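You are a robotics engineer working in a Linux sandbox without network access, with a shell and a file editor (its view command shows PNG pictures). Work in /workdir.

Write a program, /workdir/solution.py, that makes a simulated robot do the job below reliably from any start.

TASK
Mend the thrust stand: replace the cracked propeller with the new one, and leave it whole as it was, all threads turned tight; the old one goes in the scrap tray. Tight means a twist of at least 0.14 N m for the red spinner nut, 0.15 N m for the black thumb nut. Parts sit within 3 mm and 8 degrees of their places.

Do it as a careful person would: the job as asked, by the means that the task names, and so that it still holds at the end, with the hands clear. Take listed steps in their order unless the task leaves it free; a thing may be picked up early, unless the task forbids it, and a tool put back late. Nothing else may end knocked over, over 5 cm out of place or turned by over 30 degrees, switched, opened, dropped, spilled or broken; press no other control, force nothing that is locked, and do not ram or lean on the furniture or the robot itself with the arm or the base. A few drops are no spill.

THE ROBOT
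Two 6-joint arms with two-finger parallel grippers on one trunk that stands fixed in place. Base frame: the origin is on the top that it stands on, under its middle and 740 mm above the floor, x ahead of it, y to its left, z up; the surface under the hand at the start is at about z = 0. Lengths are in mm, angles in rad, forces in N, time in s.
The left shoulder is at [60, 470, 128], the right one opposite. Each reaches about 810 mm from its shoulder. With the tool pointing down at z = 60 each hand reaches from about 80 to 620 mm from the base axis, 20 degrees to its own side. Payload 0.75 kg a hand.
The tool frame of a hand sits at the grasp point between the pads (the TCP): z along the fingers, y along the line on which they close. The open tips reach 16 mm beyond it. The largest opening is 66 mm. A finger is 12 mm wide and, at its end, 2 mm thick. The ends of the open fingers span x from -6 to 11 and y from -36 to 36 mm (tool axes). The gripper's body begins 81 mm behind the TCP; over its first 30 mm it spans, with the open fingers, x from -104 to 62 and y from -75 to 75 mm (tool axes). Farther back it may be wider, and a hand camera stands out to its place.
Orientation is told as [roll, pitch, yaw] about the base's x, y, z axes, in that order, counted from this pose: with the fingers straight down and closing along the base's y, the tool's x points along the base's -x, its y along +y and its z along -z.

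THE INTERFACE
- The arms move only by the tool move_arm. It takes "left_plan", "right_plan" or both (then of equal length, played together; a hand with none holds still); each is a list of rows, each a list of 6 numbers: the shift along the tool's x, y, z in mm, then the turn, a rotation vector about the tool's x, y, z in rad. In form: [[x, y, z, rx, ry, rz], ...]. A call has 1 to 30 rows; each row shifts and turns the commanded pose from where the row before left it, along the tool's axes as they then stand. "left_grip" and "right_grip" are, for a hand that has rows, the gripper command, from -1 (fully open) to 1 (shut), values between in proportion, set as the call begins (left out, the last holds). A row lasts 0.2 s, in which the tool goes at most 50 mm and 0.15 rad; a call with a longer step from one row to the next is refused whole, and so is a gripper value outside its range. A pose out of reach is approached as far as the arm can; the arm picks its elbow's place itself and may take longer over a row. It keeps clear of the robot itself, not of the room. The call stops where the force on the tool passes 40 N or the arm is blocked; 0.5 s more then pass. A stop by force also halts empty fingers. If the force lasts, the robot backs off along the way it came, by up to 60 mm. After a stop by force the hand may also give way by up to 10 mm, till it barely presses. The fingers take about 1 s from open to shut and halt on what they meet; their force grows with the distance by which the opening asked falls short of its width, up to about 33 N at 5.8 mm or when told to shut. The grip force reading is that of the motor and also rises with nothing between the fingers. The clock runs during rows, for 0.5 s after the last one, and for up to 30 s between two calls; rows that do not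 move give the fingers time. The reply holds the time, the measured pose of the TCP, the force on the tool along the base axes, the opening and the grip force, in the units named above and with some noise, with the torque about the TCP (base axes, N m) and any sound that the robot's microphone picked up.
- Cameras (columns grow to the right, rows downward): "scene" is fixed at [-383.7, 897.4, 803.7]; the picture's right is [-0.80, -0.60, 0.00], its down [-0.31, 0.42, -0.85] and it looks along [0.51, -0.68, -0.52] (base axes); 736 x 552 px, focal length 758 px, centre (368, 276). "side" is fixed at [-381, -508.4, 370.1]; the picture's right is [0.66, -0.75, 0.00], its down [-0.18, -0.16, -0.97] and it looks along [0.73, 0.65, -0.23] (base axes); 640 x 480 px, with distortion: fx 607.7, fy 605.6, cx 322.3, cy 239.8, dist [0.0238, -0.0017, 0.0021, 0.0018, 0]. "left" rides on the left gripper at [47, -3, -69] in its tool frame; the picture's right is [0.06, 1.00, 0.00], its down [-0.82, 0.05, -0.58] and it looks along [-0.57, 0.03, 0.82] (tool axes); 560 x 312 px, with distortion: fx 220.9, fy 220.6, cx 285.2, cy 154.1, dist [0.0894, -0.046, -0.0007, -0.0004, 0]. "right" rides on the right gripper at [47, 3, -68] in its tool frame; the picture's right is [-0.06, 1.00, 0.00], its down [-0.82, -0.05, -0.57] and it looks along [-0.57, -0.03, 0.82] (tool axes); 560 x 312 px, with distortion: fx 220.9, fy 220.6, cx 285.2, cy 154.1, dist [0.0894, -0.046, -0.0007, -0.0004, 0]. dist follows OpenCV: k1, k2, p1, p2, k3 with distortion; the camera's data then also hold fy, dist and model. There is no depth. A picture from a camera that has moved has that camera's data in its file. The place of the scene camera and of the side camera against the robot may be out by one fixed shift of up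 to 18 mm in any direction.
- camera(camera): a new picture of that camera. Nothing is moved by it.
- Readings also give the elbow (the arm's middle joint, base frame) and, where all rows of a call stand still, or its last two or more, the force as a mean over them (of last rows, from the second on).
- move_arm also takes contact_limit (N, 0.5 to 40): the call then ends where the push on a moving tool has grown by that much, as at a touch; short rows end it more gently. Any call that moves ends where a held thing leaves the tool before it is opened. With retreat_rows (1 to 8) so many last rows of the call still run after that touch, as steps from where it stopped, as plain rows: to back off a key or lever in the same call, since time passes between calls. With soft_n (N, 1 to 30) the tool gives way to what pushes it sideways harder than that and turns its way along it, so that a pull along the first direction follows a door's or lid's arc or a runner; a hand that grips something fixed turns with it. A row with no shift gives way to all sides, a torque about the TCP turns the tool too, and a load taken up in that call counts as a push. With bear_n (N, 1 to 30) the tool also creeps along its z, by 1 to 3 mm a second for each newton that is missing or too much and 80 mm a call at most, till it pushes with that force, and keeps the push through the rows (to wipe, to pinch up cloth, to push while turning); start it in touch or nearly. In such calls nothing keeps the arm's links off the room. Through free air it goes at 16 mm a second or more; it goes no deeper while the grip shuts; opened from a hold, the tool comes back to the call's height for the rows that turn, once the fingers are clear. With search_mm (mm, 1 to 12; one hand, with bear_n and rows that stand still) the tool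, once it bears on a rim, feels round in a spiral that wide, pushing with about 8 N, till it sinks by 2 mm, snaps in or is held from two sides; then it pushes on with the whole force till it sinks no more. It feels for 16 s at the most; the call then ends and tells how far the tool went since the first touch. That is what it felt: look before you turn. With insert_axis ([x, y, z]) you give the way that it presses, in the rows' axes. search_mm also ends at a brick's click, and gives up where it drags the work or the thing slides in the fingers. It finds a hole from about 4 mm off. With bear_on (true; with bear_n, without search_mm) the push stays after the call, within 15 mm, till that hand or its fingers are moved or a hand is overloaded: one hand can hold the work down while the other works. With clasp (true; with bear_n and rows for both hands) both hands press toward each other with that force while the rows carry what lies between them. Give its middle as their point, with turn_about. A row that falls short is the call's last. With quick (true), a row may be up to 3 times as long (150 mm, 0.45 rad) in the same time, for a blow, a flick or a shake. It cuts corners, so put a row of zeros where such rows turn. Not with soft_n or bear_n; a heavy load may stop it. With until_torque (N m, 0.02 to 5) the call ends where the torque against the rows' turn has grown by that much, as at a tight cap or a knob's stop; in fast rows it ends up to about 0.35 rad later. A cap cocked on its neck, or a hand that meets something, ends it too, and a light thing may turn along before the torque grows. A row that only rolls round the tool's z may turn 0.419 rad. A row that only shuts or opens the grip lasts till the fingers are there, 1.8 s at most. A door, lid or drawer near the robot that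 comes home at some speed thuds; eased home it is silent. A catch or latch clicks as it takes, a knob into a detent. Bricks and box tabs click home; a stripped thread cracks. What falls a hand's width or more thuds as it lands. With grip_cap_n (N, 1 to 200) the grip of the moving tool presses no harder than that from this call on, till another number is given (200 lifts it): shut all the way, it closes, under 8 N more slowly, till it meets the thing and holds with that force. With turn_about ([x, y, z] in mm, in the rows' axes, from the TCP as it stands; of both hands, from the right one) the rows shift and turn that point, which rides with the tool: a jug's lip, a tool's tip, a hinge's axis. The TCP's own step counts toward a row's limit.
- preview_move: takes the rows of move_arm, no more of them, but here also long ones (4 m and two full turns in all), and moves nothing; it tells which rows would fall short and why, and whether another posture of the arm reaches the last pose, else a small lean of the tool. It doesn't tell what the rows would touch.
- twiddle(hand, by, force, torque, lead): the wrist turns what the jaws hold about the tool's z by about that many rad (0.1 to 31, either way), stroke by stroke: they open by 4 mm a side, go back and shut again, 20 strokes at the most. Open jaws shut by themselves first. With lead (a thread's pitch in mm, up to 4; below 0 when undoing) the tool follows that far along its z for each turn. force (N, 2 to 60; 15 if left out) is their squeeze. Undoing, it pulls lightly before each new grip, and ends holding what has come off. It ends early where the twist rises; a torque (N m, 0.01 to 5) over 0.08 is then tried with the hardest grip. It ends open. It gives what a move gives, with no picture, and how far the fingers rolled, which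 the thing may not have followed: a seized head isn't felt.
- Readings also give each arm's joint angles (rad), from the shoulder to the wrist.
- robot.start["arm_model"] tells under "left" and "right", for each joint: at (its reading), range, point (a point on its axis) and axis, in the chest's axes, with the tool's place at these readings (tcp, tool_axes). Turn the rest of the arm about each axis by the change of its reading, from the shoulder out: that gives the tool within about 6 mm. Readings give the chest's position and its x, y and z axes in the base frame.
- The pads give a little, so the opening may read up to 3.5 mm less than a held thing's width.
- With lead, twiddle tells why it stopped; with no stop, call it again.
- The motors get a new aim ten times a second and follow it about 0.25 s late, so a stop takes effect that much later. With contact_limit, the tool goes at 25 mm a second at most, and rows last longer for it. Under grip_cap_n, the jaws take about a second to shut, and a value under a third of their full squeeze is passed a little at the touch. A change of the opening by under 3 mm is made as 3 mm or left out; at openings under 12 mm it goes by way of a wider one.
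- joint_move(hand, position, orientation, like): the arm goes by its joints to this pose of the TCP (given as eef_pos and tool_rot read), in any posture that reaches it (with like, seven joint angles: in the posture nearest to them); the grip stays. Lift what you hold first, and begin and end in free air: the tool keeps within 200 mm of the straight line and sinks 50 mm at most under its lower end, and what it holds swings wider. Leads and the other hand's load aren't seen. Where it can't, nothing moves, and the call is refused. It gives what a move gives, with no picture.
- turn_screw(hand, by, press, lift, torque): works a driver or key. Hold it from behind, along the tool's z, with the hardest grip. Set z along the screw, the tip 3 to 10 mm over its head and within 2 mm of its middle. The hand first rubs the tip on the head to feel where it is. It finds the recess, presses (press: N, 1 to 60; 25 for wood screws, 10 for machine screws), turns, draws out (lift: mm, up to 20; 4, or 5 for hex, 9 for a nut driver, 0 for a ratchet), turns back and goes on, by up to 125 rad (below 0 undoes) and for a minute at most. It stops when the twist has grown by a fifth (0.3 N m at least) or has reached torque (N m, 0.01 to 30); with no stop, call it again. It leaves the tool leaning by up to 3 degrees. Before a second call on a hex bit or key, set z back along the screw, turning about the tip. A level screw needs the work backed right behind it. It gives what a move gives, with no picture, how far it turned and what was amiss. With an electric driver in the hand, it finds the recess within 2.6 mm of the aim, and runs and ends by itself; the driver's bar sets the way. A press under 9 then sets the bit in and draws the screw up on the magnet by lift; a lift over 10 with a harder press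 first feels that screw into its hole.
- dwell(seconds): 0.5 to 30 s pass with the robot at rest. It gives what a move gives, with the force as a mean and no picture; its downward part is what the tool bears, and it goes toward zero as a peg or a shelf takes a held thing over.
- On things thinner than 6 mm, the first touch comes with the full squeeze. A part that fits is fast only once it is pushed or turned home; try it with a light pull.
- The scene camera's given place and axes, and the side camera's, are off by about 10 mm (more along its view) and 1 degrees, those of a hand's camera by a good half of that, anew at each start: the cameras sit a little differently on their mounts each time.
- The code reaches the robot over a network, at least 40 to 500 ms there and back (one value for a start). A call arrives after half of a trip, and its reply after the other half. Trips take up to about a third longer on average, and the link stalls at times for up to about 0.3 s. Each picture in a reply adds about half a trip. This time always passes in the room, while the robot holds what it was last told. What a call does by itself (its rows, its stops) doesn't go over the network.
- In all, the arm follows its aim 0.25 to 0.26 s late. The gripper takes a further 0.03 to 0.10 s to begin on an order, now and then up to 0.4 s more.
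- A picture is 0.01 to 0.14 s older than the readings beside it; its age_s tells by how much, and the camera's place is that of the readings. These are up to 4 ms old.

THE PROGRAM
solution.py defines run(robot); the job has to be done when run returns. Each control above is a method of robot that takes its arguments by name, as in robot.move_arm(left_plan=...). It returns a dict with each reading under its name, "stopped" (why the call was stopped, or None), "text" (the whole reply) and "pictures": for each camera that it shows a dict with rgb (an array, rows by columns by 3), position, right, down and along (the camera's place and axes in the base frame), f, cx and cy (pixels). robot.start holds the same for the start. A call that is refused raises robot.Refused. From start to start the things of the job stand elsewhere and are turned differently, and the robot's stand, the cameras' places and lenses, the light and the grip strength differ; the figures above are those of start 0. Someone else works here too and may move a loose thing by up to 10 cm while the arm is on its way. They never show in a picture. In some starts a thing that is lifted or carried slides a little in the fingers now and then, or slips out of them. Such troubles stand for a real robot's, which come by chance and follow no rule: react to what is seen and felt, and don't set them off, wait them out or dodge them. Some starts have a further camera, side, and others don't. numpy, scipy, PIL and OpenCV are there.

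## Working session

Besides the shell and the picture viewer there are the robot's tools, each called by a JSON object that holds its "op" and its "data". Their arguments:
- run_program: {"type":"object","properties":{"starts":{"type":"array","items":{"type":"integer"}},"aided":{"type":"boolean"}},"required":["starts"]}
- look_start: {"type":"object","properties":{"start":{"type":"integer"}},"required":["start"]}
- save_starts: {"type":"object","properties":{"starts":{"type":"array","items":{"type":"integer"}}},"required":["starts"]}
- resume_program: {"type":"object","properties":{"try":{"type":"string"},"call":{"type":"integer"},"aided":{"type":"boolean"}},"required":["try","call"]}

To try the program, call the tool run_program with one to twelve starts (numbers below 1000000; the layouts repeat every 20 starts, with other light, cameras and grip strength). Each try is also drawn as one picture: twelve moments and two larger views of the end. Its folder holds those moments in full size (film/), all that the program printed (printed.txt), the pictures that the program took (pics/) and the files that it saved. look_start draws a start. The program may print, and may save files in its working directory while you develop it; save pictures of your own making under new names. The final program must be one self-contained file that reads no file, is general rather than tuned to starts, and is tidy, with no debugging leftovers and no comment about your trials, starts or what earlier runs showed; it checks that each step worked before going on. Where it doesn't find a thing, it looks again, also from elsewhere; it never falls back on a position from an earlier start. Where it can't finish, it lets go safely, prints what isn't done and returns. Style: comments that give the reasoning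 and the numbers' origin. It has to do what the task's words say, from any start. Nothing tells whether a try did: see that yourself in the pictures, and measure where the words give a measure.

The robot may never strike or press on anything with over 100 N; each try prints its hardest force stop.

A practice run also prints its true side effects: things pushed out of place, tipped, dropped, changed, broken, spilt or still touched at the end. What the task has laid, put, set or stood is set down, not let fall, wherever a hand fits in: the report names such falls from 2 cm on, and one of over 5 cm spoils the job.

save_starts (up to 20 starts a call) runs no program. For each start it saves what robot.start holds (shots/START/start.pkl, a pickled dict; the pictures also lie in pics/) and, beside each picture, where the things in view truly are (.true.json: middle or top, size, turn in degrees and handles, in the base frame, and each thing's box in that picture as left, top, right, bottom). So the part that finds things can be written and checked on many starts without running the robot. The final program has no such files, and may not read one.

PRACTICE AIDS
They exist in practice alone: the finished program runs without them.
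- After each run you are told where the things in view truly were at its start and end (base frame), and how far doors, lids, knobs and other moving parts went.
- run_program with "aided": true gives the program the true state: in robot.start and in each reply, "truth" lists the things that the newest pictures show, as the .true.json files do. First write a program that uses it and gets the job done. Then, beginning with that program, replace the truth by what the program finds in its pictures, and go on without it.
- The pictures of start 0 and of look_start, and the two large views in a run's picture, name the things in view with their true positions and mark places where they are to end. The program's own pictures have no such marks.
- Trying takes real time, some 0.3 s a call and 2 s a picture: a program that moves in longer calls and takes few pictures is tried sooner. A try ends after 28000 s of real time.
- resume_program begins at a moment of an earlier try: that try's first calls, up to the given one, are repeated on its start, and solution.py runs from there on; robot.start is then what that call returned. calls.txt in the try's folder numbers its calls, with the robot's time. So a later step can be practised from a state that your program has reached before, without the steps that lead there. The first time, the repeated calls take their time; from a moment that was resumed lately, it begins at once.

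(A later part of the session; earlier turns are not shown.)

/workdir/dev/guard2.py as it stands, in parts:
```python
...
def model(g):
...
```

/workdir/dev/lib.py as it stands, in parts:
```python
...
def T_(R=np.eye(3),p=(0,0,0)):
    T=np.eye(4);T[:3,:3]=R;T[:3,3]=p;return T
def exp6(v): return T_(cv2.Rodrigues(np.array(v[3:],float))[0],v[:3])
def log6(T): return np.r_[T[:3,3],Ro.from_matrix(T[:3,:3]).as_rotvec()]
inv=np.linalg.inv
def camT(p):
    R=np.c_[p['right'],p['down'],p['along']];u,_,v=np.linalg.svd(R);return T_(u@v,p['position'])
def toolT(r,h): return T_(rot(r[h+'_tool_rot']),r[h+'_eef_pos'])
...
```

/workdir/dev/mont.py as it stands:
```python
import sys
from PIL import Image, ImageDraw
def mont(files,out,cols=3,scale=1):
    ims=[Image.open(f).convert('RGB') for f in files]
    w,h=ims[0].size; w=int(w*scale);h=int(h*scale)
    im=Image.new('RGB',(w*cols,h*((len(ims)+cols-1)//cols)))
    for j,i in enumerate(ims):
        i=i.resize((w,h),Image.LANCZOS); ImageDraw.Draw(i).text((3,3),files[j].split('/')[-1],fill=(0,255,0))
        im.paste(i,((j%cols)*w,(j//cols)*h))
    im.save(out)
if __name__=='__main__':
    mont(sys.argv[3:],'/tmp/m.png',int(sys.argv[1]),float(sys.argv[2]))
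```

```bash
cd /workdir/dev; export OMP_NUM_THREADS=1 OPENBLAS_NUM_THREADS=1; cat > kin1.py <<'EOF'
from lib import *
D=pickle.load(open('D2.pkl','rb'));F,C=pickle.load(open('F1.pkl','rb'))
def err(d,G):
    X0,X=C[int(d[0][9:]),d[1]]
    Tr=camT(d[4])@inv(X0);Tt=T_(p=(315,0,0))@d[6]@inv(G@X)
    return np.r_[Tt[:3,3]-Tr[:3,3],np.degrees(log6(Tt@inv(Tr))[3:])]
for k in range(6):
    S=[D[k*29+j] for j in(5,6,7,8,9,10,11)]
    def f(v):
        e=np.array([err(d,exp6([v[0],v[1],-7,v[2],v[3],0])) for d in S]);return ((e-e.mean(0))*[1,1,1,2,2,2]).ravel()
    r=least_squares(f,np.zeros(4));print(r.x*[1,1,57,57],r.fun.std())
G=exp6([2,0,-7,0,0,0])
for d in D[:29]+D[87:116]: print(d[1],d[2][0],np.array(d[3][d[1]+'_tool_rot']).round(1),err(d,G))
for k in range(6): print(err(D[k*29+1],G),err(D[k*29+21],G),err(D[k*29+26],G))
EOF
python3 kin1.py
```

```text
[ 2.98  0.31 -0.07  0.17] 0.11317654664991034
[ 2.14 -0.69  0.21  0.16] 0.11094416458608262
[2.81 0.89 0.01 0.19] 0.21735982756172048
[ 3.09 -1.09  0.27  0.13] 0.14106132245315472
[ 3.54  0.25 -0.07  0.15] 0.17436315758920534
[ 2.12 -1.02  0.2   0.07] 0.09169624758646212
right [ 275. -112.  200.] [ 0. -0.  0.] [-1.15 -1.39  2.55  0.3   0.34 -1.49]
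right [ 315. -112.  150.] [ 0. -0.  0.] [-0.45 -1.38  1.63  0.31  0.52 -1.46]
right [ 319. -112.  150.] [0. 0. 0.] [-0.11 -1.05  1.66  0.31  0.47 -1.41]
right [ 311. -112.  150.] [-0.  0. -0.] [-0.76 -1.26  1.78  0.31  0.44 -1.45]
right [ 315. -112.  125.] [ 0. -0. -0.] [-0.51 -0.91  1.44  0.35  0.46 -1.33]
right [ 315. -112.  150.] [-0.  0. -0.] [-0.32 -1.12  1.68  0.3   0.45 -1.39]
right [ 315. -112.  150.] [-0.   0.   0.5] [-0.5  -1.57  1.5   0.21  0.35 -1.48]
right [ 315. -112.  150.] [-0.  0.  0.] [-0.35 -1.19  1.77  0.33  0.48 -1.39]
right [ 315. -112.  150.] [-0.   0.  -0.5] [-0.5  -0.5   1.46  0.31  0.3  -1.52]
right [ 315. -112.  150.] [-0.  0.  0.] [-0.4  -1.3   1.64  0.31  0.48 -1.38]
right [ 315. -112.  150.] [0. 0. 1.] [-0.33 -2.18  1.62  0.13  0.38 -1.43]
right [ 315. -112.  150.] [0.  0.  1.6] [ 0.05 -2.51  1.89  0.03  0.34 -1.45]
right [ 315. -112.  150.] [0.  0.2 0. ] [-0.58 -1.05  2.32 -0.06  0.4  -1.42]
right [ 315. -112.  150.] [-0.  0.  0.] [-0.39 -1.23  1.56  0.32  0.48 -1.38]
right [ 315. -112.  150.] [-0.  -0.2  0. ] [-0.41 -1.3   1.44  0.61  0.54 -1.46]
right [ 315. -112.  150.] [ 0. -0.  0.] [-0.23 -1.11  1.67  0.34  0.52 -1.39]
right [ 315. -112.  150.] [0.2 0.  0. ] [-0.48 -1.25  1.87  0.29  0.62 -1.37]
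right [ 315. -112.  150.] [0. 0. 0.] [-0.41 -1.23  1.72  0.33  0.41 -1.38]
right [ 315. -112.  150.] [-0.2  0.   0. ] [-0.72 -1.22  1.53  0.42  0.16 -1.47]
right [ 315. -112.  150.] [-0.  0.  0.] [-0.4  -1.01  1.54  0.29  0.45 -1.41]
right [315. -60. 160.] [0. 0. 0.] [-0.61 -0.42  1.85  0.31  0.35 -1.48]
right [315.   0. 160.] [-0.  0.  0.] [-0.49  0.07  2.13  0.28  0.4  -1.47]
right [275.   0. 160.] [-0.  0.  0.] [-1.16  0.14  2.25  0.28  0.4  -1.43]
right [315.   0. 160.] [ 0.  0. -0.] [-0.74 -0.07  2.27  0.3   0.42 -1.43]
right [315. -60. 160.] [-0.  0.  0.] [-0.47 -0.5   1.93  0.29  0.34 -1.46]
right [215. -60. 160.] [-0.  0.  0.] [-1.78 -0.44  1.93  0.37  0.34 -1.43]
right [ 215. -160.  160.] [-0.  0.  0.] [-1.64 -2.06  1.64  0.34  0.42 -1.43]
right [ 235. -200.  100.] [ 0.  -0.   0.9] [-1.33 -2.8   0.93  0.07  0.43 -1.39]
right [ 235. -200.  240.] [-0.   0.   0.9] [-1.71 -3.27  2.67  0.17  0.4  -1.45]
left [275. 112. 200.] [ 0.  0. -0.] [-0.9  -1.87 -0.48  0.1  -1.89  0.65]
left [315. 112. 150.] [-0. -0. -0.] [-0.45 -1.67 -1.07  0.2  -1.81  0.45]
left [319. 112. 150.] [-0.  0. -0.] [-0.36 -1.66 -1.04  0.2  -1.8   0.48]
left [311. 112. 150.] [0. 0. 0.] [-0.5  -1.65 -1.09  0.18 -1.82  0.5 ]
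left [315. 112. 125.] [-0. -0.  0.] [-0.61 -1.52 -1.52  0.2  -1.85  0.36]
left [315. 112. 150.] [0. 0. 0.] [-0.54 -1.58 -1.57  0.17 -1.86  0.47]
left [315. 112. 150.] [0.  0.  0.5] [ 0.31 -2.11 -1.14  0.14 -2.02  0.34]
left [315. 112. 150.] [0. 0. 0.] [-0.23 -1.22 -1.55  0.07 -1.88  0.49]
left [315. 112. 150.] [ 0.   0.  -0.5] [-1.09 -0.75 -0.97  0.33 -1.86  0.37]
left [315. 112. 150.] [ 0.  0. -0.] [-0.47 -1.72 -1.3   0.17 -1.86  0.43]
left [315. 112. 150.] [ 0.  0. -1.] [-0.9  -0.35 -1.2   0.36 -1.73  0.39]
left [315. 112. 150.] [-0.   0.  -1.6] [-0.43  0.65 -1.18  0.57 -1.7   0.42]
left [315. 112. 150.] [ 0.   0.2 -0. ] [-0.36 -1.13 -2.03  0.62 -1.88  0.64]
left [315. 112. 150.] [ 0.  0. -0.] [-0.47 -1.77 -1.24  0.19 -1.82  0.46]
left [315. 112. 150.] [ 0.  -0.2 -0. ] [-1.42 -2.52  0.08 -0.19 -1.75  0.28]
left [315. 112. 150.] [ 0. -0.  0.] [-0.32 -1.67 -0.93  0.17 -1.83  0.4 ]
left [315. 112. 150.] [ 0.2  0.  -0. ] [-0.18 -2.27 -1.28  0.18 -2.06  0.52]
left [315. 112. 150.] [0. 0. 0.] [-0.45 -1.67 -1.48  0.11 -1.87  0.46]
left [315. 112. 150.] [-0.2  0.  -0. ] [-0.9  -0.99 -1.05  0.22 -1.69  0.41]
left [315. 112. 150.] [-0.  0. -0.] [-0.34 -1.47 -1.19  0.17 -1.84  0.44]
left [315.  60. 160.] [ 0.  0. -0.] [-0.72 -2.68 -1.51  0.05 -1.95  0.62]
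left [315.   0. 160.] [ 0.  0. -0.] [-0.66 -4.3  -1.84 -0.04 -1.95  0.85]
left [275.   0. 160.] [ 0.  0. -0.] [-1.94 -4.03 -2.25 -0.11 -2.01  0.72]
left [315.   0. 160.] [0. 0. 0.] [-1.22 -4.09 -1.79 -0.04 -1.96  0.86]
left [315.  60. 160.] [ 0.  0. -0.] [-0.83 -2.92 -1.46  0.04 -2.01  0.6 ]
left [215.  60. 160.] [ 0.  0. -0.] [-2.28 -3.3  -1.84 -0.26 -1.96  0.4 ]
left [215. 160. 160.] [ 0.  0. -0.] [-1.76 -1.17 -1.36 -0.12 -1.92  0.33]
left [235. 200. 100.] [ 0.  -0.  -0.9] [-1.81  1.41 -1.2   0.27 -1.51  0.12]
left [235. 200. 240.] [ 0.   0.  -0.9] [-3.64 -0.8   1.84  0.59 -1.78  1.23]
[-0.45 -1.38  1.63  0.31  0.52 -1.46] [-0.49  0.07  2.13  0.28  0.4  -1.47] [-1.64 -2.06  1.64  0.34  0.42 -1.43]
[-2.8   0.02  2.19 -2.05  0.9  -0.  ] [-2.51 -1.39  2.55 -1.99  1.07 -0.41] [-5.39  0.51  1.39 -2.09  1.    0.12]
[ 1.69 -6.94  1.59 -0.83  1.85  0.71] [ 3.12 -5.95  1.52 -1.    1.74  0.88] [ 1.19 -9.11  0.28 -0.8   1.74  0.58]
[-0.45 -1.67 -1.07  0.2  -1.81  0.45] [-0.66 -4.3  -1.84 -0.04 -1.95  0.85] [-1.76 -1.17 -1.36 -0.12 -1.92  0.33]
[-0.78 -1.27  2.9   0.31  0.44 -1.49] [-1.25  0.16  3.49  0.36  0.35 -1.44] [-2.07 -1.63  2.89  0.36  0.41 -1.42]
[-3.02  0.1   1.37 -2.03  0.82  0.05] [-2.7  -1.43  2.01 -1.91  1.04 -0.34] [-5.7   0.64  1.08 -1.93  1.03  0.19]
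```

```bash
cd /workdir/dev; export OMP_NUM_THREADS=1 OPENBLAS_NUM_THREADS=1; cat > kin2.py <<'EOF'
from lib import *
D=pickle.load(open('D2.pkl','rb'));F,C=pickle.load(open('F1.pkl','rb'))
AM=pickle.load(open('../shots/4/start.pkl','rb'))['arm_model']
def fk(h,q):
    m=AM[h];T=T_(p=(0,0,128));A=[];P=[]
    for j in(0,1,3,4,5,6):
        a=np.array(m['axis'][j]);p=np.array(m['point'][j]);A.append(T[:3,:3]@a);P.append(T[:3,:3]@p+T[:3,3])
        T=T@T_(p=p)@exp6(np.r_[0,0,0,a*(q[j]-m['at'][j])])@T_(p=-p)
    return np.array(A),np.array(P),T@T_(np.array(m['tool_axes']).T,m['tcp'])
G=exp6([2.8,0,-7,0,0.002,0])
def err(d):
    X0,X=C[int(d[0][9:]),d[1]]
    Tr=camT(d[4])@inv(X0);Tt=T_(p=(315,0,0))@d[6]@inv(G@X)
    return np.r_[Tt[:3,3]-Tr[:3,3],3*np.degrees(log6(Tt@inv(Tr))[3:])]
for mode in('const','joints','joints+t','joints+t+tool'):
  print(mode)
  for k in range(6):
    J=[];e=[]
    for d in D[k*29:k*29+29]:
        A,P,T=fk(d[1],d[3][d[1]+'_joint angles']);R=T[:3,:3]
        j=np.c_[np.cross(A,T[:3,3]-P)/57.3,3*A].T
        if mode=='const': j=np.eye(6)
        if '+t' in mode: j=np.c_[j,np.eye(6)[:,:3]]
        if 'tool' in mode: j=np.c_[j,np.r_[R,0*R],np.r_[0*R,3*R][:,:2]]
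        J.append(j);e.append(err(d))
    J=np.vstack(J);e=np.concatenate(e);x=np.linalg.solve(J.T@J+.01*np.eye(J.shape[1]),J.T@e);print(x,(e-J@x).reshape(-1,6).std(0))
print(T[:3,3],d[3][d[1]+'_eef_pos'])
EOF
python3 kin2.py
```

```text
const
[ 0.1  -1.13  1.78  0.88  0.93 -4.29] [0.48 0.6  0.35 0.31 0.25 0.12]
[-2.88 -0.35  2.11 -5.97  2.38  0.11] [2.   0.97 0.74 0.48 0.41 0.95]
[ 2.24 -7.08  1.35 -2.56  5.1   1.74] [1.75 0.91 1.08 0.7  0.57 0.9 ]
[-0.13 -1.84 -1.17  0.43 -5.89  1.52] [0.82 1.08 0.74 0.56 0.38 0.62]
[-0.68 -1.13  2.96  0.98  0.77 -4.5 ] [1.73 0.73 0.86 0.39 0.54 0.6 ]
[-2.73 -0.16  1.44 -5.85  2.43  0.06] [1.03 0.55 0.54 0.22 0.39 0.47]
joints
[-0.27 -0.29  0.1   0.41  0.11  1.11] [0.46 0.66 0.37 0.21 0.2  0.22]
[-0.47 -1.12  1.26  1.8  -1.33 -0.67] [1.71 0.88 1.16 0.48 0.34 0.97]
[-1.18  0.13 -0.44  0.96  1.92 -1.89] [1.32 1.21 0.99 0.68 0.48 0.89]
[ 0.9  -0.32  0.71 -1.71 -1.33  1.64] [1.13 0.63 0.86 0.31 0.32 0.34]
[-0.2  -0.42  0.05  0.42  0.25  1.25] [1.63 0.75 0.99 0.27 0.55 0.59]
[-0.48 -1.1   1.36  1.77 -1.41 -0.7 ] [0.77 0.39 0.88 0.17 0.26 0.25]
joints+t
[ 0.02 -0.16  0.5   0.43 -0.43  1.39  1.79 -1.46  3.15] [0.48 0.51 0.36 0.19 0.19 0.24]
[-1.16 -0.02  0.54  1.77 -1.77 -1.35 -7.37  1.37  4.79] [1.58 0.77 0.64 0.5  0.38 0.97]
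[-0.94  0.12  0.72  0.97  0.8  -1.64  2.15 -0.2   5.96] [1.47 0.7  1.05 0.66 0.46 0.87]
[ 0.25  0.35  0.67 -1.74 -1.99  1.   -5.8  -0.5   5.02] [0.92 0.58 0.56 0.31 0.3  0.39]
[-0.55 -0.03 -0.2   0.4   0.09  0.9  -3.36  0.02  1.74] [1.55 0.91 0.85 0.3  0.55 0.59]
[-0.58 -0.22  0.84  1.76 -1.82 -0.8  -2.88  3.01  4.11] [0.67 0.43 0.44 0.17 0.27 0.25]
joints+t+tool
[ 0.04 -0.13  0.38  0.28 -0.35  1.43  1.88 -2.08  2.86  0.45  0.73  0.15 -0.09  0.14] [0.44 0.44 0.35 0.14 0.19 0.19]
[-0.89 -0.01  0.44  1.53 -1.7  -1.05 -7.18  3.9   2.54 -1.09 -1.72 -1.82  0.15  0.22] [1.42 0.76 0.65 0.37 0.36 0.94]
[-0.71  0.13  0.61  0.86  0.76 -1.41  2.59 -3.24  5.3  -0.66  1.89 -0.18  0.04  0.19] [1.28 0.69 1.05 0.6  0.46 0.87]
[ 0.35  0.4   0.44 -1.88 -1.67  1.12 -4.91  1.16  2.86  0.43 -1.78 -1.39  0.21  0.03] [0.76 0.46 0.54 0.22 0.15 0.39]
[-0.49  0.   -0.45  0.31  0.16  0.98 -2.69 -2.52 -0.02  0.79  2.   -0.68  0.06  0.19] [1.38 0.78 0.85 0.25 0.54 0.59]
[-0.41 -0.19  0.71  1.61 -1.61 -0.61 -2.35  4.58  2.78 -0.43 -1.36 -0.95  0.21  0.04] [0.47 0.41 0.43 0.11 0.12 0.21]
[233.97 200.95 233.21] [234.0, 201.5, 233.0]
```

```bash
cd /workdir/dev; export OMP_NUM_THREADS=1 OPENBLAS_NUM_THREADS=1; cat > kin3.py <<'EOF'
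exec(open('kin2.py').read().split('G=exp6')[0])
prev=None
for k in (0,3):
  for d in D[29*k:29*k+29]:
    h=d[1];q=np.array(d[3][h+'_joint angles']);A,P,T=fk(h,q)
    J=np.c_[np.cross(A,T[:3,3]-P),A].T;Tm=toolT(d[3],h);Tc=T_(d[2][1],d[2][0])
    lag=np.linalg.solve(J,np.r_[Tc[:3,3]-Tm[:3,3],log6(Tc@inv(Tm))[3:]])
    q=q[[0,1,3,4,5,6]]
    if prev is not None: print(np.round((q-prev)*1000).astype(int),np.round(lag*1000,1))
    prev=q
EOF
python3 kin3.py
```

```text
[ -79   96   30    0 -126  -75] [-4.8  5.3  7.9 -0.7 -5.2 -4.6]
[-5  7  0  0  0 -8] [-6.6  4.7 -0.9 -1.6 -4.9 -4.4]
[ 0  0 11  0 -3  3] [  8.4 -10.2  10.4  -2.3  -5.6   7.8]
[  0  10  47   0 -72   2] [-0.1  4.4 11.2 -0.8 -7.5 -1.9]
[  0   0 -44   0  72   0] [ -0.4 -12.2  -5.7  -1.1  -1.3  -2.1]
[   0    0   -3    0   -2 -494] [ -0.9 -12.2  -1.6  -0.9   0.8  -8.7]
[  2  -1   0   0  -2 489] [ -1.  -11.8  -0.7  -0.5   1.1   1.1]
[ -2   0  -2   0   0 494] [-0.8 -9.9 -1.8  0.3  1.7  8.2]
[   0    0    0    3    0 -493] [ -0.3 -11.5   2.   -4.5   0.3   2.5]
[   0   -2    0   -3    2 -991] [ 0.4 -8.8 -0.4 -1.6 -0.8 -6.4]
[   0    0    0    0    0 -572] [ 0.4 -8.4 -0.  -2.9  0.3 -4.1]
[ -63   77 -122  150  163 1480] [-5.5  0.8  3.5  3.1 -3.3  5.8]
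[  58  -68  113 -143 -161   75] [  6.  -18.7   9.   -8.4  -2.6   9.4]
[  80  -72  115 -184 -141  125] [  3.7 -16.2   9.2  -4.4  -5.4   7.8]
[ -70   44  -94  172  130 -111] [ -4.7   9.2 -12.6   3.    7.9  -3.2]
[ -57  -75  140  134 -197  -95] [ -3.1 -17.4   8.7   3.5  -5.3  -4.6]
[  47   78 -142 -128  199   84] [  5.6   6.8 -10.8  -1.8   6.4   5.9]
[  49  119 -169 -106  218   49] [ 6.2  6.2 -8.6 -5.1  6.3  9.3]
[ -40  -96  155  105 -213  -40] [ -3.5 -16.7   6.1  -0.5  -0.7  -1.4]
[  56  129 -254    0  116   54] [  3.7   8.2 -11.5   0.    3.3   5.7]
[  59  257 -438    0  181   59] [ 3.2 -2.7  6.2 -0.8 -6.2  6.1]
[ 70 -77 169  -2 -77  67] [  2.7 -22.8   8.5  -0.3  -1.3   7.8]
[ -67   68 -154    0   68  -58] [-0.4  5.2 -7.9  0.   2.8 -2.4]
[ -55 -218  403    2 -169  -57] [ -4.  -21.9   7.9   0.3   0.2  -3.9]
[ 190 -170  257   -2  -92  186] [  2.4 -16.    2.2   1.8   3.8   4.1]
[ -96 -307  403    0 -102  -96] [-4.7 -8.  -1.1  1.8  5.5 -3.2]
[ -114   -14   217     0  -207 -1010] [-3.2 -3.2  6.1  0.2 -0.9 -3.3]
[   2  -94 -355    0  464   -4] [ -4.2  -7.3 -10.9  -0.4   4.2  -0.2]
[  25  309 -265    2  -58  929] [  6.1   7.1 -12.5  -2.4   1.6   7.2]
[ -70   94   12    0 -118  -70] [-3.4  4.8  9.4 -0.5 -4.7 -1.3]
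[-6  9  2  0  0 -7] [-4.9  5.2 -2.7 -0.6 -1.7 -3.8]
[ 2  0 10  0 -6  5] [  7.6 -10.5   8.5  -1.5  -2.8   7.8]
[  2  10  49   0 -73   0] [-1.   3.1 10.3 -0.6 -4.  -0.8]
[ -2   0 -43   0  73   0] [ -0.1 -11.7 -10.5  -1.1   3.    0.2]
[  0  -1  -6  -4   0 496] [  0.  -12.4  -1.5   2.   -1.9   4.7]
[   0    0    0    2    0 -491] [  0.2 -10.5  -2.6   0.    1.   -4.8]
[   0   -2   -1   -2    0 -500] [ 0.6 -9.9 -1.5  0.5  1.1 -3.5]
[  0   0   0   0   2 492] [-0.3 -9.  -1.5  2.4 -1.3  2.3]
[   0    0    0    0    0 -992] [ 0.5 -7.8 -2.   0.4 -0.2 -4.6]
[   0   -2   -2   -1    2 -569] [ 0.4 -7.9 -0.5  2.2 -3.5 -6. ]
[ -64   75 -114  155  161 1475] [-3.4  3.6 -3.7  1.7 -3.3  8.4]
[  61  -64  105 -152 -161   82] [  3.4 -18.2   9.3   0.3  -3.3   7.4]
[  78  -70  112 -180 -140  128] [  3.1 -19.9  14.    1.4  -8.5   3.6]
[ -71   45  -94  177  133 -116] [-4.4  6.8 -9.1  4.2  5.1 -7.1]
[  40  117 -166 -102  218   39] [  5.5   7.9 -11.1  -1.7   5.6   9.3]
[ -37  -94  152  102 -213  -37] [ -5.5 -15.7   5.2   4.4  -1.   -6.3]
[ -56 -103  157  132 -211  -99] [ -6.3 -15.6   8.5   4.7  -2.1  -4.7]
[  44   80 -142 -126  204   80] [ 6.   6.5 -9.7 -3.5  4.4 11.6]
[  61  154 -268    0  119   63] [  7.1   6.3 -11.8  -1.7   4.4  12.2]
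[  61  248 -423   -1  174   59] [ 5.8  3.3 -8.3 -0.8  2.2 10.7]
[ 72 -72 157  -4 -69  73] [  2.3 -24.2   8.2   3.1  -2.4   5.4]
[ -65   79 -171    0   82  -57] [-0.8 -3.4  5.3  1.6 -9.1 -2.5]
[ -56 -224  410    0 -177  -59] [ -4.8 -25.1  13.4   3.5  -7.3  -2.9]
[ 187 -169  260   -1  -92  186] [  3.5 -19.2   5.3   3.6  -0.8   5. ]
[ -94 -307  400    0 -101  -94] [ -4.8 -10.6   4.1   3.2   0.2  -3.6]
[ -108   -18   229     1  -220 -1009] [-7.  -4.8  2.4  2.6  5.2 -6.1]
[  -4  -99 -349   -1  462   -2] [ -2.8  -1.4 -21.6   1.9  12.7  -3.8]
```

```bash
cd /workdir/dev; cat > core0.py <<'EOF'
import numpy as np, cv2, pickle, time
from scipy.spatial.transform import Rotation
np.set_printoptions(precision=2,suppress=True,linewidth=170)
inv=np.linalg.inv
norm=np.linalg.norm
DOWN=np.diag([-1.,1,-1])
def pose(p=(0,0,0),R=np.eye(3)):
    T=np.eye(4);T[:3,:3]=R;T[:3,3]=p;return T
def turn(v): return cv2.Rodrigues(np.array(v,float))[0]
def turn_of(R): return Rotation.from_matrix(R).as_rotvec()
def nudge(T,v): return pose(T[:3,3]+v[:3],turn(v[3:6])@T[:3,:3])
def gap(A,B): return np.r_[B[:3,3]-A[:3,3],turn_of(B[:3,:3]@A[:3,:3].T)]
def apply(T,P): return np.asarray(P,float)@T[:3,:3].T+T[:3,3]
def unit(v): return v/(norm(v,axis=-1,keepdims=True)+1e-12)
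def down(p,yaw=0.): return pose(p,turn([0,0,yaw])@DOWN)
def show(T): return np.r_[T[:3,3],np.degrees(Rotation.from_matrix(T[:3,:3]@DOWN).as_euler('xyz'))]

def sample(img,uv):
    shape=uv.shape[:-1];u=uv.reshape(-1,2).astype(np.float32);n=len(u);k=n//4096+1
    u=np.vstack([u,np.zeros((k*4096-n,2),np.float32)]).reshape(k,4096,2)
    o=cv2.remap(img,u,None,cv2.INTER_LINEAR,borderMode=cv2.BORDER_REPLICATE)
    return o.reshape(k*4096,-1)[:n].reshape(shape+img.shape[2:])
def find_edges(img,uv,n,reach):
    s=np.arange(-reach-1.5,reach+1.51,.5)
    q=uv[:,None]+n[:,None]*s[:,None];t=np.c_[-n[:,1],n[:,0]][:,None]
    pr=(sample(img,q)+sample(img,q+t)+sample(img,q-t))/3
    g=pr[:,4:]-pr[:,:-4];k=g[:,1:-1].argmax(1)+1;i=np.arange(len(uv))
    a,b,c=g[i,k-1],g[i,k],g[i,k+1]
    off=s[k+2]+.25*(a-c)/np.minimum(a-2*b+c,-1e-6)
    ok=(b>=a)&(b>=c)&(uv[:,0]>2)&(uv[:,0]<img.shape[1]-3)&(uv[:,1]>2)&(uv[:,1]<img.shape[0]-3)
    return np.where(ok,off,0),np.where(ok,b,0)
class View:
    def __init__(s,p):
        s.p=p;s.rgb=p['rgb'];u,_,v=np.linalg.svd(np.c_[p['right'],p['down'],p['along']]);s.told=pose(p['position'],u@v);s.T=s.told
        c=s.rgb.astype(np.float32);s.bright=c.max(2);s.yellow=np.clip((c[...,:2].min(2)-c[...,2])/(s.bright+30)*2,0,1)*(c[...,1]>.66*c[...,0])
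    def project(s,P,T=None):
        p=s.p;T=s.T if T is None else T
        Q=(P-T[:3,3])@T[:3,:3];z=np.maximum(Q[...,2],1e-3);x=Q[...,0]/z;y=Q[...,1]/z
        k1,k2,p1,p2,k3=p.get('dist',np.zeros(5));r2=np.minimum(x*x+y*y,2.4);k=1+k1*r2+k2*r2*r2
        return np.stack([(x*k+2*p1*x*y+p2*(r2+2*x*x))*p['f']+p['cx'],(y*k+p1*(r2+2*y*y)+2*p2*x*y)*p.get('fy',p['f'])+p['cy']],-1)
def solve(f,n,prior,scale):
    r=f(np.zeros(n));J=np.array([(f(e*1e-4)-r)/1e-4 for e in np.eye(n)]).T;v=np.zeros(n)
    for k in range(6):
        w=1/(1+((r+J@v)/scale)**2);v=-np.linalg.solve(J.T@(J*w[:,None])+np.diag(prior),J.T@(w*r))
    return v,r+J@v
FING=np.array([[[9.0,1.51,15.83],[19.6,25.64,-37.86]],[[-.51,-.06,15.93],[8.78,-.02,15.95]],[[-23.07,6.14,-44.65],[-.97,-.04,15.64]]])
def fpts(w):
    P=[];Tn=[]
    for sg in(1,-1):
        for (A,B),(a,b,n) in zip(FING,[(.03,.85,30),(.15,.85,8),(.03,.97,30)]):
            t=np.linspace(a,b,n)[:,None];P.append((A+t*(B-A)+[0,w/2,0])*[1,sg,1]);Tn.append((0*t+unit(B-A))*[1,sg,1]*sg)
    return np.vstack(P),np.vstack(Tn)
def match(view,img,T,P,Tn,reach,least):
    uv=view.project(P,T);t=unit(view.project(P+.1*Tn,T)-uv);n=np.c_[t[:,1],-t[:,0]]
    off,st=find_edges(img,uv,n,reach);ok=st>least
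    return P[ok],(uv+n*off[:,None])[ok],n[ok]
def calib(V,X):
    for reach in(40,40,30,20,10,10,5,3,3):
        M=[match(v,np.sqrt(v.bright) if reach>3 else v.bright/20,X,*fpts(v.width),reach,1.2) for v in V]
        d,r=solve(lambda d:np.concatenate([((v.project(P,nudge(X,d))-q)*n).sum(1) for v,(P,q,n) in zip(V,M)]),6,np.array([.02]*3+[2e3]*3)*reach**2,reach/5)
        X=nudge(X,d)
    return X,r
def guard_wires():
    P=[];Tn=[];prof=[(19,98.6),(43.4,90.2),(70.75,80.5),(98,71),(98,36.5)]
    for (r,z),n in zip(prof[1:]+[(98,53.7)],(6,8,10,10,10)):
        a=np.radians((22.5+45*(np.arange(8)[:,None]+np.linspace(.12,.88,n))).ravel())
        P.append(np.c_[r*np.cos(a),r*np.sin(a),z+0*a]);Tn.append(np.c_[-np.sin(a),np.cos(a),0*a])
    for a in np.radians(22.5+45*np.arange(8)):
        K=np.array([[r*np.cos(a),r*np.sin(a),z] for r,z in prof])
        for A,B in zip(K,K[1:]):
            t=np.linspace(.2,.8,6)[:,None];P.append(A+t*(B-A));Tn.append(0*t+unit(B-A))
    return np.vstack(P),np.vstack(Tn)
GW=guard_wires()
def fit_guard(view,T0,tries=8,spread=1):
    best=None;rng=np.random.default_rng(0)
    for k in range(tries):
        T=nudge(T0,rng.normal(size=6)*[4,4,2,.02,.02,.02]*spread*(k>0))
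        for reach in(16,12,10,8,6,4,3,2,2):
            P,Tn=GW;o=1.53*unit(np.cross(Tn,P-T[:3,3]))
            P,q,n=match(view,view.yellow,T,np.vstack([P+o,P-o]),np.vstack([-Tn,Tn]),reach,.4)
            d,r=solve(lambda d:((view.project(P,nudge(T,d))-q)*n).sum(1),6,np.array([.02]*3+[2e2]*3)*reach**2,reach/4);T=nudge(T,d)
        sc=np.exp(-r*r).sum()
        if best is None or sc>best[1]: best=(T,sc,np.median(abs(r)))
    return best

LOG=[]
DRAG=np.array([4.5,11,9,3,4,5])*1e-3
SAG=np.array([0,-5,0,0,0,0])*1e-3
class Arm:
    def __init__(s,robot,name,model):
        s.robot=robot;s.name=name;s.model=model[name];s.take(robot.start);s.cmd=s.read.copy();s.fixes=[]
    def take(s,r):
        n=s.name;s.r=r
        s.read=pose(r[n+'_eef_pos'],Rotation.from_euler('xyz',r[n+'_tool_rot']).as_matrix()@DOWN)
        s.q=np.array(r[n+'_joint angles']);s.width=r[n+'_gripper_width'];s.force=np.array(r[n+'_contact_force']);s.moment=np.array(r[n+'_moment'])
        return r
    def fk(s,q):
        m=s.model;T=pose((0,0,128));A=[];P=[]
        for j in(0,1,3,4,5,6):
            a=np.array(m['axis'][j]);p=np.array(m['point'][j]);A.append(T[:3,:3]@a);P.append(apply(T,p))
            T=T@pose(p,turn(a*(q[j]-m['at'][j])))@pose(-p)
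        T=T@pose(m['tcp'],np.array(m['tool_axes']).T)
        return T,np.c_[np.cross(A,T[:3,3]-P),A].T
    def error(s,T):
        if not s.fixes: return np.zeros(6)
        key=lambda T:np.r_[T[:3,3],40*T[:3,0],200*T[:3,2]]
        K=np.array([key(f[0]) for f in s.fixes]);E=np.array([f[1] for f in s.fixes])
        def k(A,B):
            d=((A[:,None]-B)**2).sum(2);return 9+9*np.exp(-d/2/300**2)+.3*np.exp(-d/2/60**2)
        return (k(key(T)[None],K)@np.linalg.solve(k(K,K)+.1*np.eye(len(K)),E))[0]
    @property
    def T(s): return nudge(s.read,s.error(s.read))
    def send(s,path,grip=None,**kw):
        rows=[];C=s.cmd
        for T in path:
            D=inv(C)@T;rows.append([float(x) for x in np.r_[D[:3,3],turn_of(D[:3,:3])]]);C=T
        a={s.name+'_plan':rows}
        if grip is not None: a[s.name+'_grip']=float(np.clip(1-grip/33,-1,1))
        r=s.take(s.robot.move_arm(**a,**kw));s.cmd=C
        ex=[l for l in r['text'].split('\n') if not l.startswith(('t:','left_','right_','chest','truth')) and 'joints allow' not in l]
        if ex or r['stopped']: print('   !!',ex,r['stopped'])
        return r
    def line(s,A,B,step,spin=.12):
        d=gap(A,B);n=int(max(norm(d[:3])/step,norm(d[3:])/spin))+1
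        return [nudge(A,d*(i+1)/n) for i in range(n)]
    def aim(s,G):
        J=s.fk(s.q)[1];dq=np.linalg.solve(J,gap(s.read,G))
        return nudge(G,J@(SAG+DRAG*np.clip(dq/.0015,-1,1)))
    def go(s,T,step=25,grip=None,rest=1,**kw):
        G=s.aim(nudge(T,-s.error(T)))
        path=s.line(s.cmd,G,step)+[G]*rest
        while path:
            r=s.send(path[:30],grip,**kw);path=path[30:]
        return r
    def settle(s,T,tol=.6,n=4):
        for i in range(n):
            e=gap(T,s.T);print('   settle',e[:3],np.degrees(e[3:]))
            if norm(e[:3]*[1,1,.6])<tol and norm(e[3:])<.012: return
            s.go(T)
        e=gap(T,s.T);print('   settle end',e[:3],np.degrees(e[3:]))
    def resync(s):
        n=s.name;T=s.read
        s.take(s.robot.joint_move(hand=n,position=s.r[n+'_eef_pos'],orientation=s.r[n+'_tool_rot'],like=s.r[n+'_joint angles']));s.cmd=T
    def grip(s,w,**kw): return s.send([s.cmd],w,**kw)
    def look(s,tag=''):
        r=s.robot.camera(camera=s.name);v=View(r['pictures'][s.name]);v.width=s.width;v.truth=r.get('truth')
        if hasattr(s,'mount'):
            v.read=v.told@inv(s.told_mount);v.T=nudge(v.read,s.error(v.read))@s.mount
            LOG.append(dict(tag=tag,h=s.name,p=v.p,T=v.T,w=s.width,mount=s.mount,truth=v.truth,read=v.read))
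        return v
    def fix(s,v,T):
        s.fixes.append((v.read,gap(v.read,T@inv(s.mount))));LOG[-1]['T']=T;v.T=T
    def st(s,tag=''): print(tag,s.name,'t',s.r['t'],show(s.T),'w',s.width,s.r[s.name+'_gripper_force'],'F',s.force,s.moment)
    def twiddle(s,**kw):
        r=s.take(s.robot.twiddle(hand=s.name,**kw))
        print('twiddle',kw,[l for l in r['text'].split('\n') if not l.startswith(('t:','left_','right_','chest','truth'))],r['stopped']);s.st()
def tr(v,*names):
    for t in v.truth or []:
        if any(n in t['name'] for n in names) and 'centre' in t: print('     truth',t['name'],t['centre'],t['yaw'],t['tilt'],t['foot_top_z'])
def setup(robot):
    A={h:Arm(robot,h,robot.start['arm_model']) for h in('left','right')}
    for a,sg in((A['left'],1),(A['right'],-1)):
        X=inv(a.read)@View(robot.start['pictures'][a.name]).told
        a.go(down([180,sg*260,240]));V=[]
        a.go(pose([170,sg*260,180],turn([0,.4,0])@DOWN))
        for w in(66,40,18):
            a.grip(w);V.append(a.look())
        a.told_mount=X;a.mount,r=calib(V,X);print(a.name,'mount',gap(X,a.mount),len(r),np.median(abs(r)))
        a.go(down([200,sg*280,200]),grip=40)
    return A['left'],A['right']
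def gfix(a,S,tries=6):
    v=a.look('guard');T,sc,md=fit_guard(v,inv(S)@v.T,tries);d=gap(v.T@inv(a.mount),S@T@inv(a.mount));a.fix(v,S@T)
    print('fix',a.name,d[:3],np.degrees(d[3:]),round(sc),round(md,2));return v
def dump(*arms):
    pickle.dump((LOG,{a.name:{k:getattr(a,k) for k in('model','fixes','mount','told_mount','cmd')} for a in arms}),open('log.pkl','wb'))
EOF
cat > e1.py <<'EOF'
def run(robot):
    S=pose([np.array(t['centre']) for t in robot.start['truth'] if 'guard' in t['name']][0]*[1,1,0])
    L,R=setup(robot)
    try:
      for a,sg in((R,-1),(L,1)):
        at=lambda x,y,z,yaw=0:down(apply(S,[x,y,z]),yaw)
        a.go(at(-40,sg*90,170));gfix(a,S)
        a.go(at(0,sg*112,125));gfix(a,S,2);a.settle(at(0,sg*112,118));gfix(a,S,1)
        a.go(at(0,sg*112,96),step=8);a.settle(at(0,sg*112,96));v=gfix(a,S,1);a.st()
        a.grip(0);a.st('gripped');v=gfix(a,S,1);tr(v,'thumb')
        for k in range(3):
            a.twiddle(by=-3.14 if k==0 else -8,force=30,lead=-1.25,**({'torque':.4} if k==0 else {}));v=gfix(a,S,1);tr(v,'thumb')
            if a.width<26: break
        a.cmd=a.read.copy();a.send(a.line(a.cmd,nudge(a.cmd,[0,0,50,0,0,0]),8),contact_limit=15);a.st();a.resync();a.st('resync');v=gfix(a,S,1);tr(v,'thumb')
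        a.go(down([200,sg*280,160]))
    finally: dump(L,R)
EOF
cat core0.py e1.py > ../solution.py
```

```text
(no output)
```

{"op": "run_program", "data": {"starts": [4], "aided": true}}

```text
start 4: the program ran to its end; ended at 267 s after 67 calls; force stops 0; side effects: none; picture: runs/006_start4/film.png
truly, at the start (base frame, mm): new propeller middle [315.0, -275.0, 23.0], turned -86.0 degrees; propeller washer middle [315.0, 0.0, 65.0], turned -90.0 degrees; yellow wire guard middle [315.0, 0.0, 77.0], turned -90.0 degrees; red spinner nut middle [315.0, 0.0, 82.0], turned -90.0 degrees; black thumb nut middle [315.0, 112.0, 83.0], turned -90.0 degrees; black thumb nut middle [315.0, -112.0, 83.0], turned -90.0 degrees; cracked propeller middle [315.0, 0.0, 55.0], turned -90.0 degrees; scrap top [297.0, 233.0, 4.0], turned -164.0 degrees; scrap tray middle [297.0, 233.0, 14.0], turned -164.0 degrees; thrust stand leaflet middle [578.0, 90.0, 133.0], turned -100.0 degrees
truly, at the end (base frame, mm): new propeller middle [315.0, -275.0, 23.0], turned -86.0 degrees; propeller washer middle [315.0, 0.0, 65.0], turned -90.0 degrees; yellow wire guard middle [315.0, 0.0, 77.0], turned -90.0 degrees; red spinner nut middle [315.0, 0.0, 82.0], turned -90.0 degrees; black thumb nut middle [315.0, 112.0, 86.0], turned -69.0 degrees; black thumb nut middle [315.0, -112.0, 86.0], turned -75.0 degrees; cracked propeller middle [315.0, 0.0, 55.0], turned -90.0 degrees; scrap top [297.0, 233.0, 4.0], turned -164.0 degrees; scrap tray middle [297.0, 233.0, 14.0], turned -164.0 degrees; thrust stand leaflet middle [578.0, 90.0, 133.0], turned -100.0 degrees; bench power supply middle [400.0, -520.0, 45.0], turned -90.0 degrees
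0.1  -0.29  0.25]
   settle [ 0.53  0.47 -0.43] [ 0.   -0.03  0.13]
   settle [0.23 0.67 0.37] [0.18 0.09 0.19]
   settle [ 0.73 -0.43 -0.13] [-0.11 -0.08  0.19]
   settle end [-0.97  1.77 -0.43] [ 0.35  0.31 -0.05]
fix left [ 0.07 -0.29 -0.29] [0.27 0.02 0.13] 84 0.44
   settle [ 0.86 -0.77  0.64] [-0.06 -0.12 -0.1 ]
   settle [ 0.56 -0.17  0.24] [-0.05 -0.11  0.41]
   settle [-0.24  0.12  0.04] [0.18 0.06 0.18]
fix left [0.25 0.04 0.05] [ 0.05  0.03 -0.16] 86 0.37
 left t 155.9 [314.91 112.15  96.07   0.2    0.08   0.08] w 40.0 0.0 F [ 0.7 -0.3 -0.5] [0.02 0.01 0.04]
gripped left t 157.8 [314.71 113.35  96.16   0.38   0.19  -0.03] w 22.7 32.9 F [0.4 0.3 0.1] [-0.03 -0.03  0.05]
fix left [ 0.13  0.09 -0.09] [-0.06  0.02 -0.02] 50 0.37
     truth black thumb nut [315.0, 112.0, 83.0] -90.0 0 [74.0, 92.0]
     truth black thumb nut [315.0, -112.0, 86.0] -75.0 0 [77.0, 95.0]
twiddle {'by': -3.14, 'force': 30, 'lead': -1.25, 'torque': 0.4} ['fingers rolled: -3.142', 'strokes: 3'] None
 left t 178.2 [316.56 112.18  96.03  -0.06   0.1   -1.13] w 35.9 0.0 F [ 1.5 -1.7  0.3] [0.05 0.   0.  ]
fix left [-0.14 -0.13  0.24] [ 0.11 -0.09  0.15] 77 0.44
     truth black thumb nut [315.0, 112.0, 83.0] 90.0 0 [74.0, 92.0]
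     truth black thumb nut [315.0, -112.0, 86.0] -75.0 0 [77.0, 95.0]
twiddle {'by': -8, 'force': 30, 'lead': -1.25} ['fingers rolled: -7.994', 'strokes: 4'] None
 left t 214.6 [315.73 112.55  93.34  -0.19  -0.6   96.15] w 35.9 0.1 F [ 0.2 -1.4  0.4] [ 0.03  0.03 -0.04]
fix left [ 1.08  1.32 -0.04] [0.05 0.24 0.09] 78 0.31
     truth black thumb nut [315.0, 112.0, 85.0] -171.0 0 [76.0, 94.0]
     truth black thumb nut [315.0, -112.0, 86.0] -75.0 0 [77.0, 95.0]
twiddle {'by': -8, 'force': 30, 'lead': -1.25} ['fingers rolled: -7.994', 'strokes: 4'] None
 left t 259.7 [316.07 112.83  95.18   0.18  -0.46  13.38] w 35.6 0.0 F [ 1.3 -1.8  0.4] [0.04 0.02 0.02]
fix left [ 4.79 -0.2  -1.  ] [-0.29  2.01 -2.91] 36 0.47
     truth black thumb nut [315.0, 112.0, 86.0] -69.0 0 [77.0, 95.0]
     truth black thumb nut [315.0, -112.0, 86.0] -75.0 0 [77.0, 95.0]
 left t 262.9 [314.4  115.12 135.85   1.44   0.12  13.39] w 35.6 0.1 F [ 0.2 -0.4 -1.5] [-0.04  0.01  0.04]
resync left t 263.9 [314.18 115.62 132.71   2.02   0.31  13.36] w 35.6 0.0 F [0.7 0.4 0.7] [ 0.03 -0.02  0.01]
fix left [-0.58 -0.07  0.59] [ 0.19 -0.07  0.3 ] 87 0.42
     truth black thumb nut [315.0, 112.0, 86.0] -69.0 0 [77.0, 95.0]
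     truth black thumb nut [315.0, -112.0, 86.0] -75.0 0 [77.0, 95.0]
```

```bash
cd /workdir; head -42 runs/006_start4/printed.txt; tr '\n' ';' < runs/006_start4/calls.txt;  python3 dev/mont.py 3 1 $(ls runs/006_start4/pics/0[1-9]*right.png | head -9)
```

```text
left mount [-7.33  2.29  3.17 -0.    0.   -0.  ] 387 0.09929357931796139
right mount [ 2.7  -4.8  -7.65  0.01  0.    0.01] 408 0.1090305205750865
fix right [-0.2  -0.94  2.19] [ 0.32  0.33 -1.5 ] 401 0.2
fix right [ 0.32  0.07 -1.02] [-0.02 -0.06 -0.03] 134 0.32
   settle [2.09 0.54 5.33] [-0.16 -0.25 -0.06]
   settle [0.5  0.44 0.6 ] [0.13 0.03 0.23]
   settle [ 0.3  -0.06 -0.21] [-0.1   0.03  0.23]
fix right [ 0.22 -0.33 -0.27] [0.15 0.03 0.18] 115 0.35
   settle [ 0.29 -0.55 -0.15] [ 0.16 -0.13 -0.16]
   settle [ 0.29 -0.65  0.86] [-0.3   0.27 -0.16]
   settle [ 0.79 -0.75 -0.86] [-0.24 -0.02  0.01]
   settle [-0.21  0.25 -0.65] [ 0.1   0.15 -0.05]
fix right [-0.23  0.15 -0.36] [ 0.09  0.05 -0.1 ] 103 0.39
 right t 34.9 [ 314.65 -111.66   95.14    0.16    0.18   -0.11] w 40.0 0.0 F [ 0.7  1.6 -1.2] [-0.02  0.    0.  ]
gripped right t 36.7 [ 314.15 -113.16   95.24   -0.24    0.41   -0.1 ] w 22.7 33.1 F [1.5 0.3 0. ] [-0.11  0.08 -0.03]
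fix right [-0.12  0.07 -0.24] [ 0.31 -0.04 -0.02] 66 0.34
     truth black thumb nut [315.0, 112.0, 83.0] -90.0 0 [74.0, 92.0]
     truth black thumb nut [315.0, -112.0, 83.0] -90.0 0 [74.0, 92.0]
twiddle {'by': -3.14, 'force': 30, 'lead': -1.25, 'torque': 0.4} ['fingers rolled: -3.142', 'strokes: 2'] None
 right t 48.7 [ 316.26 -113.3    95.88    0.04    0.12  179.6 ] w 35.9 0.0 F [-0.2 -0.2 -0.2] [-0.03  0.07  0.01]
fix right [ 0.86 -1.05  0.09] [-0.38 -0.18 -0.09] 122 0.3
     truth black thumb nut [315.0, 112.0, 83.0] -90.0 0 [74.0, 92.0]
     truth black thumb nut [315.0, -112.0, 83.0] 90.0 0 [74.0, 92.0]
twiddle {'by': -8, 'force': 30, 'lead': -1.25} ['fingers rolled: -7.994', 'strokes: 4'] None
 right t 96.0 [ 315.83 -113.76   97.2    -0.13    0.22   96.17] w 35.9 0.1 F [-0.5  0.3  0.2] [ 0.03  0.05 -0.02]
fix right [-0.48 -0.16  0.36] [-0.28  0.1   0.07] 251 0.37
     truth black thumb nut [315.0, 112.0, 83.0] -90.0 0 [74.0, 92.0]
     truth black thumb nut [315.0, -112.0, 85.0] -173.0 0 [76.0, 94.0]
twiddle {'by': -8, 'force': 30, 'lead': -1.25} ['fingers rolled: -7.994', 'strokes: 4'] None
 right t 134.4 [ 316.34 -114.14   96.56    0.24    0.27 -166.51] w 35.9 0.0 F [0.6 1.1 0.1] [-0.01  0.04  0.01]
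fix right [0.22 0.43 0.4 ] [-0.17 -0.07 -0.06] 122 0.25
     truth black thumb nut [315.0, 112.0, 83.0] -90.0 0 [74.0, 92.0]
     truth black thumb nut [315.0, -112.0, 86.0] -75.0 0 [77.0, 95.0]
 right t 137.5 [ 314.66 -115.78  137.87    1.22   -0.79 -166.59] w 35.9 0.0 F [-0.4  0.4 -1.9] [ 0.06  0.   -0.01]
resync right t 138.5 [ 314.17 -116.79  134.63    1.56   -1.19 -166.65] w 35.9 0.1 F [ 0.  -0.6  1.1] [-0.02  0.04 -0.01]
fix right [ 0.15 -0.19  0.15] [ 0.07 -0.02  0.03] 234 0.32
     truth black thumb nut [315.0, 112.0, 83.0] -90.0 0 [74.0, 92.0]
     truth black thumb nut [315.0, -112.0, 86.0] -75.0 0 [77.0, 95.0]
   !! ['right hand out of reach, approached as far as the arm can: row 6 (row 6: joint 6 at its end (1 is at the shoulder); short by 5.0 mm and 0.07 rad)'] None
fix left [-3.14 -0.34  2.48] [-1.97  0.91 -0.09] 297 0.33
fix left [ 0.42  0.32 -1.01] [-0.21 -0.3   0.17] 83 0.37
   settle [1.71 0.06 5.91] [-0.1  -0.29  0.25]
1 2.5 s move_arm;2 4.3 s move_arm;3 5.2 s move_arm;4 5.5 s camera;5 6.8 s move_arm;6 7.1 s camera;7 8.4 s move_arm;8 8.7 s camera;9 10.6 s move_arm;10 13.0 s move_arm;11 14.8 s move_arm;12 15.7 s move_arm;13 16.0 s camera;14 17.5 s move_arm;15 17.8 s camera;16 19.3 s move_arm;17 19.6 s camera;18 21.5 s move_arm;19 24.3 s move_arm;20 24.6 s camera;21 26.4 s move_arm;22 26.6 s camera;23 28.0 s move_arm;24 29.2 s move_arm;25 29.5 s camera;26 31.4 s move_arm;27 32.6 s move_arm;28 33.7 s move_arm;29 34.9 s move_arm;30 35.2 s camera;31 36.7 s move_arm;32 37.0 s camera;33 48.7 s twiddle;34 49.0 s camera;35 96.0 s twiddle;36 96.2 s camera;37 134.4 s twiddle;38 134.6 s camera;39 137.5 s move_arm;40 138.5 s joint_move;41 138.8 s camera;42 141.2 s move_arm;43 143.9 s move_arm;44 144.2 s camera;45 146.2 s move_arm;46 146.5 s camera;47 147.8 s move_arm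;48 149.0 s move_arm;49 150.2 s move_arm;50 151.4 s move_arm;51 151.6 s camera;52 153.6 s move_arm;53 154.8 s move_arm;54 155.9 s move_arm;55 156.2 s camera;56 157.8 s move_arm;57 158.1 s camera;58 178.2 s twiddle;59 178.5 s camera;60 214.6 s twiddle;61 214.8 s camera;62 259.7 s twiddle;63 260.0 s camera;64 262.9 s move_arm;65 263.9 s joint_move;66 264.2 s camera;67 267.1 s move_arm;
```

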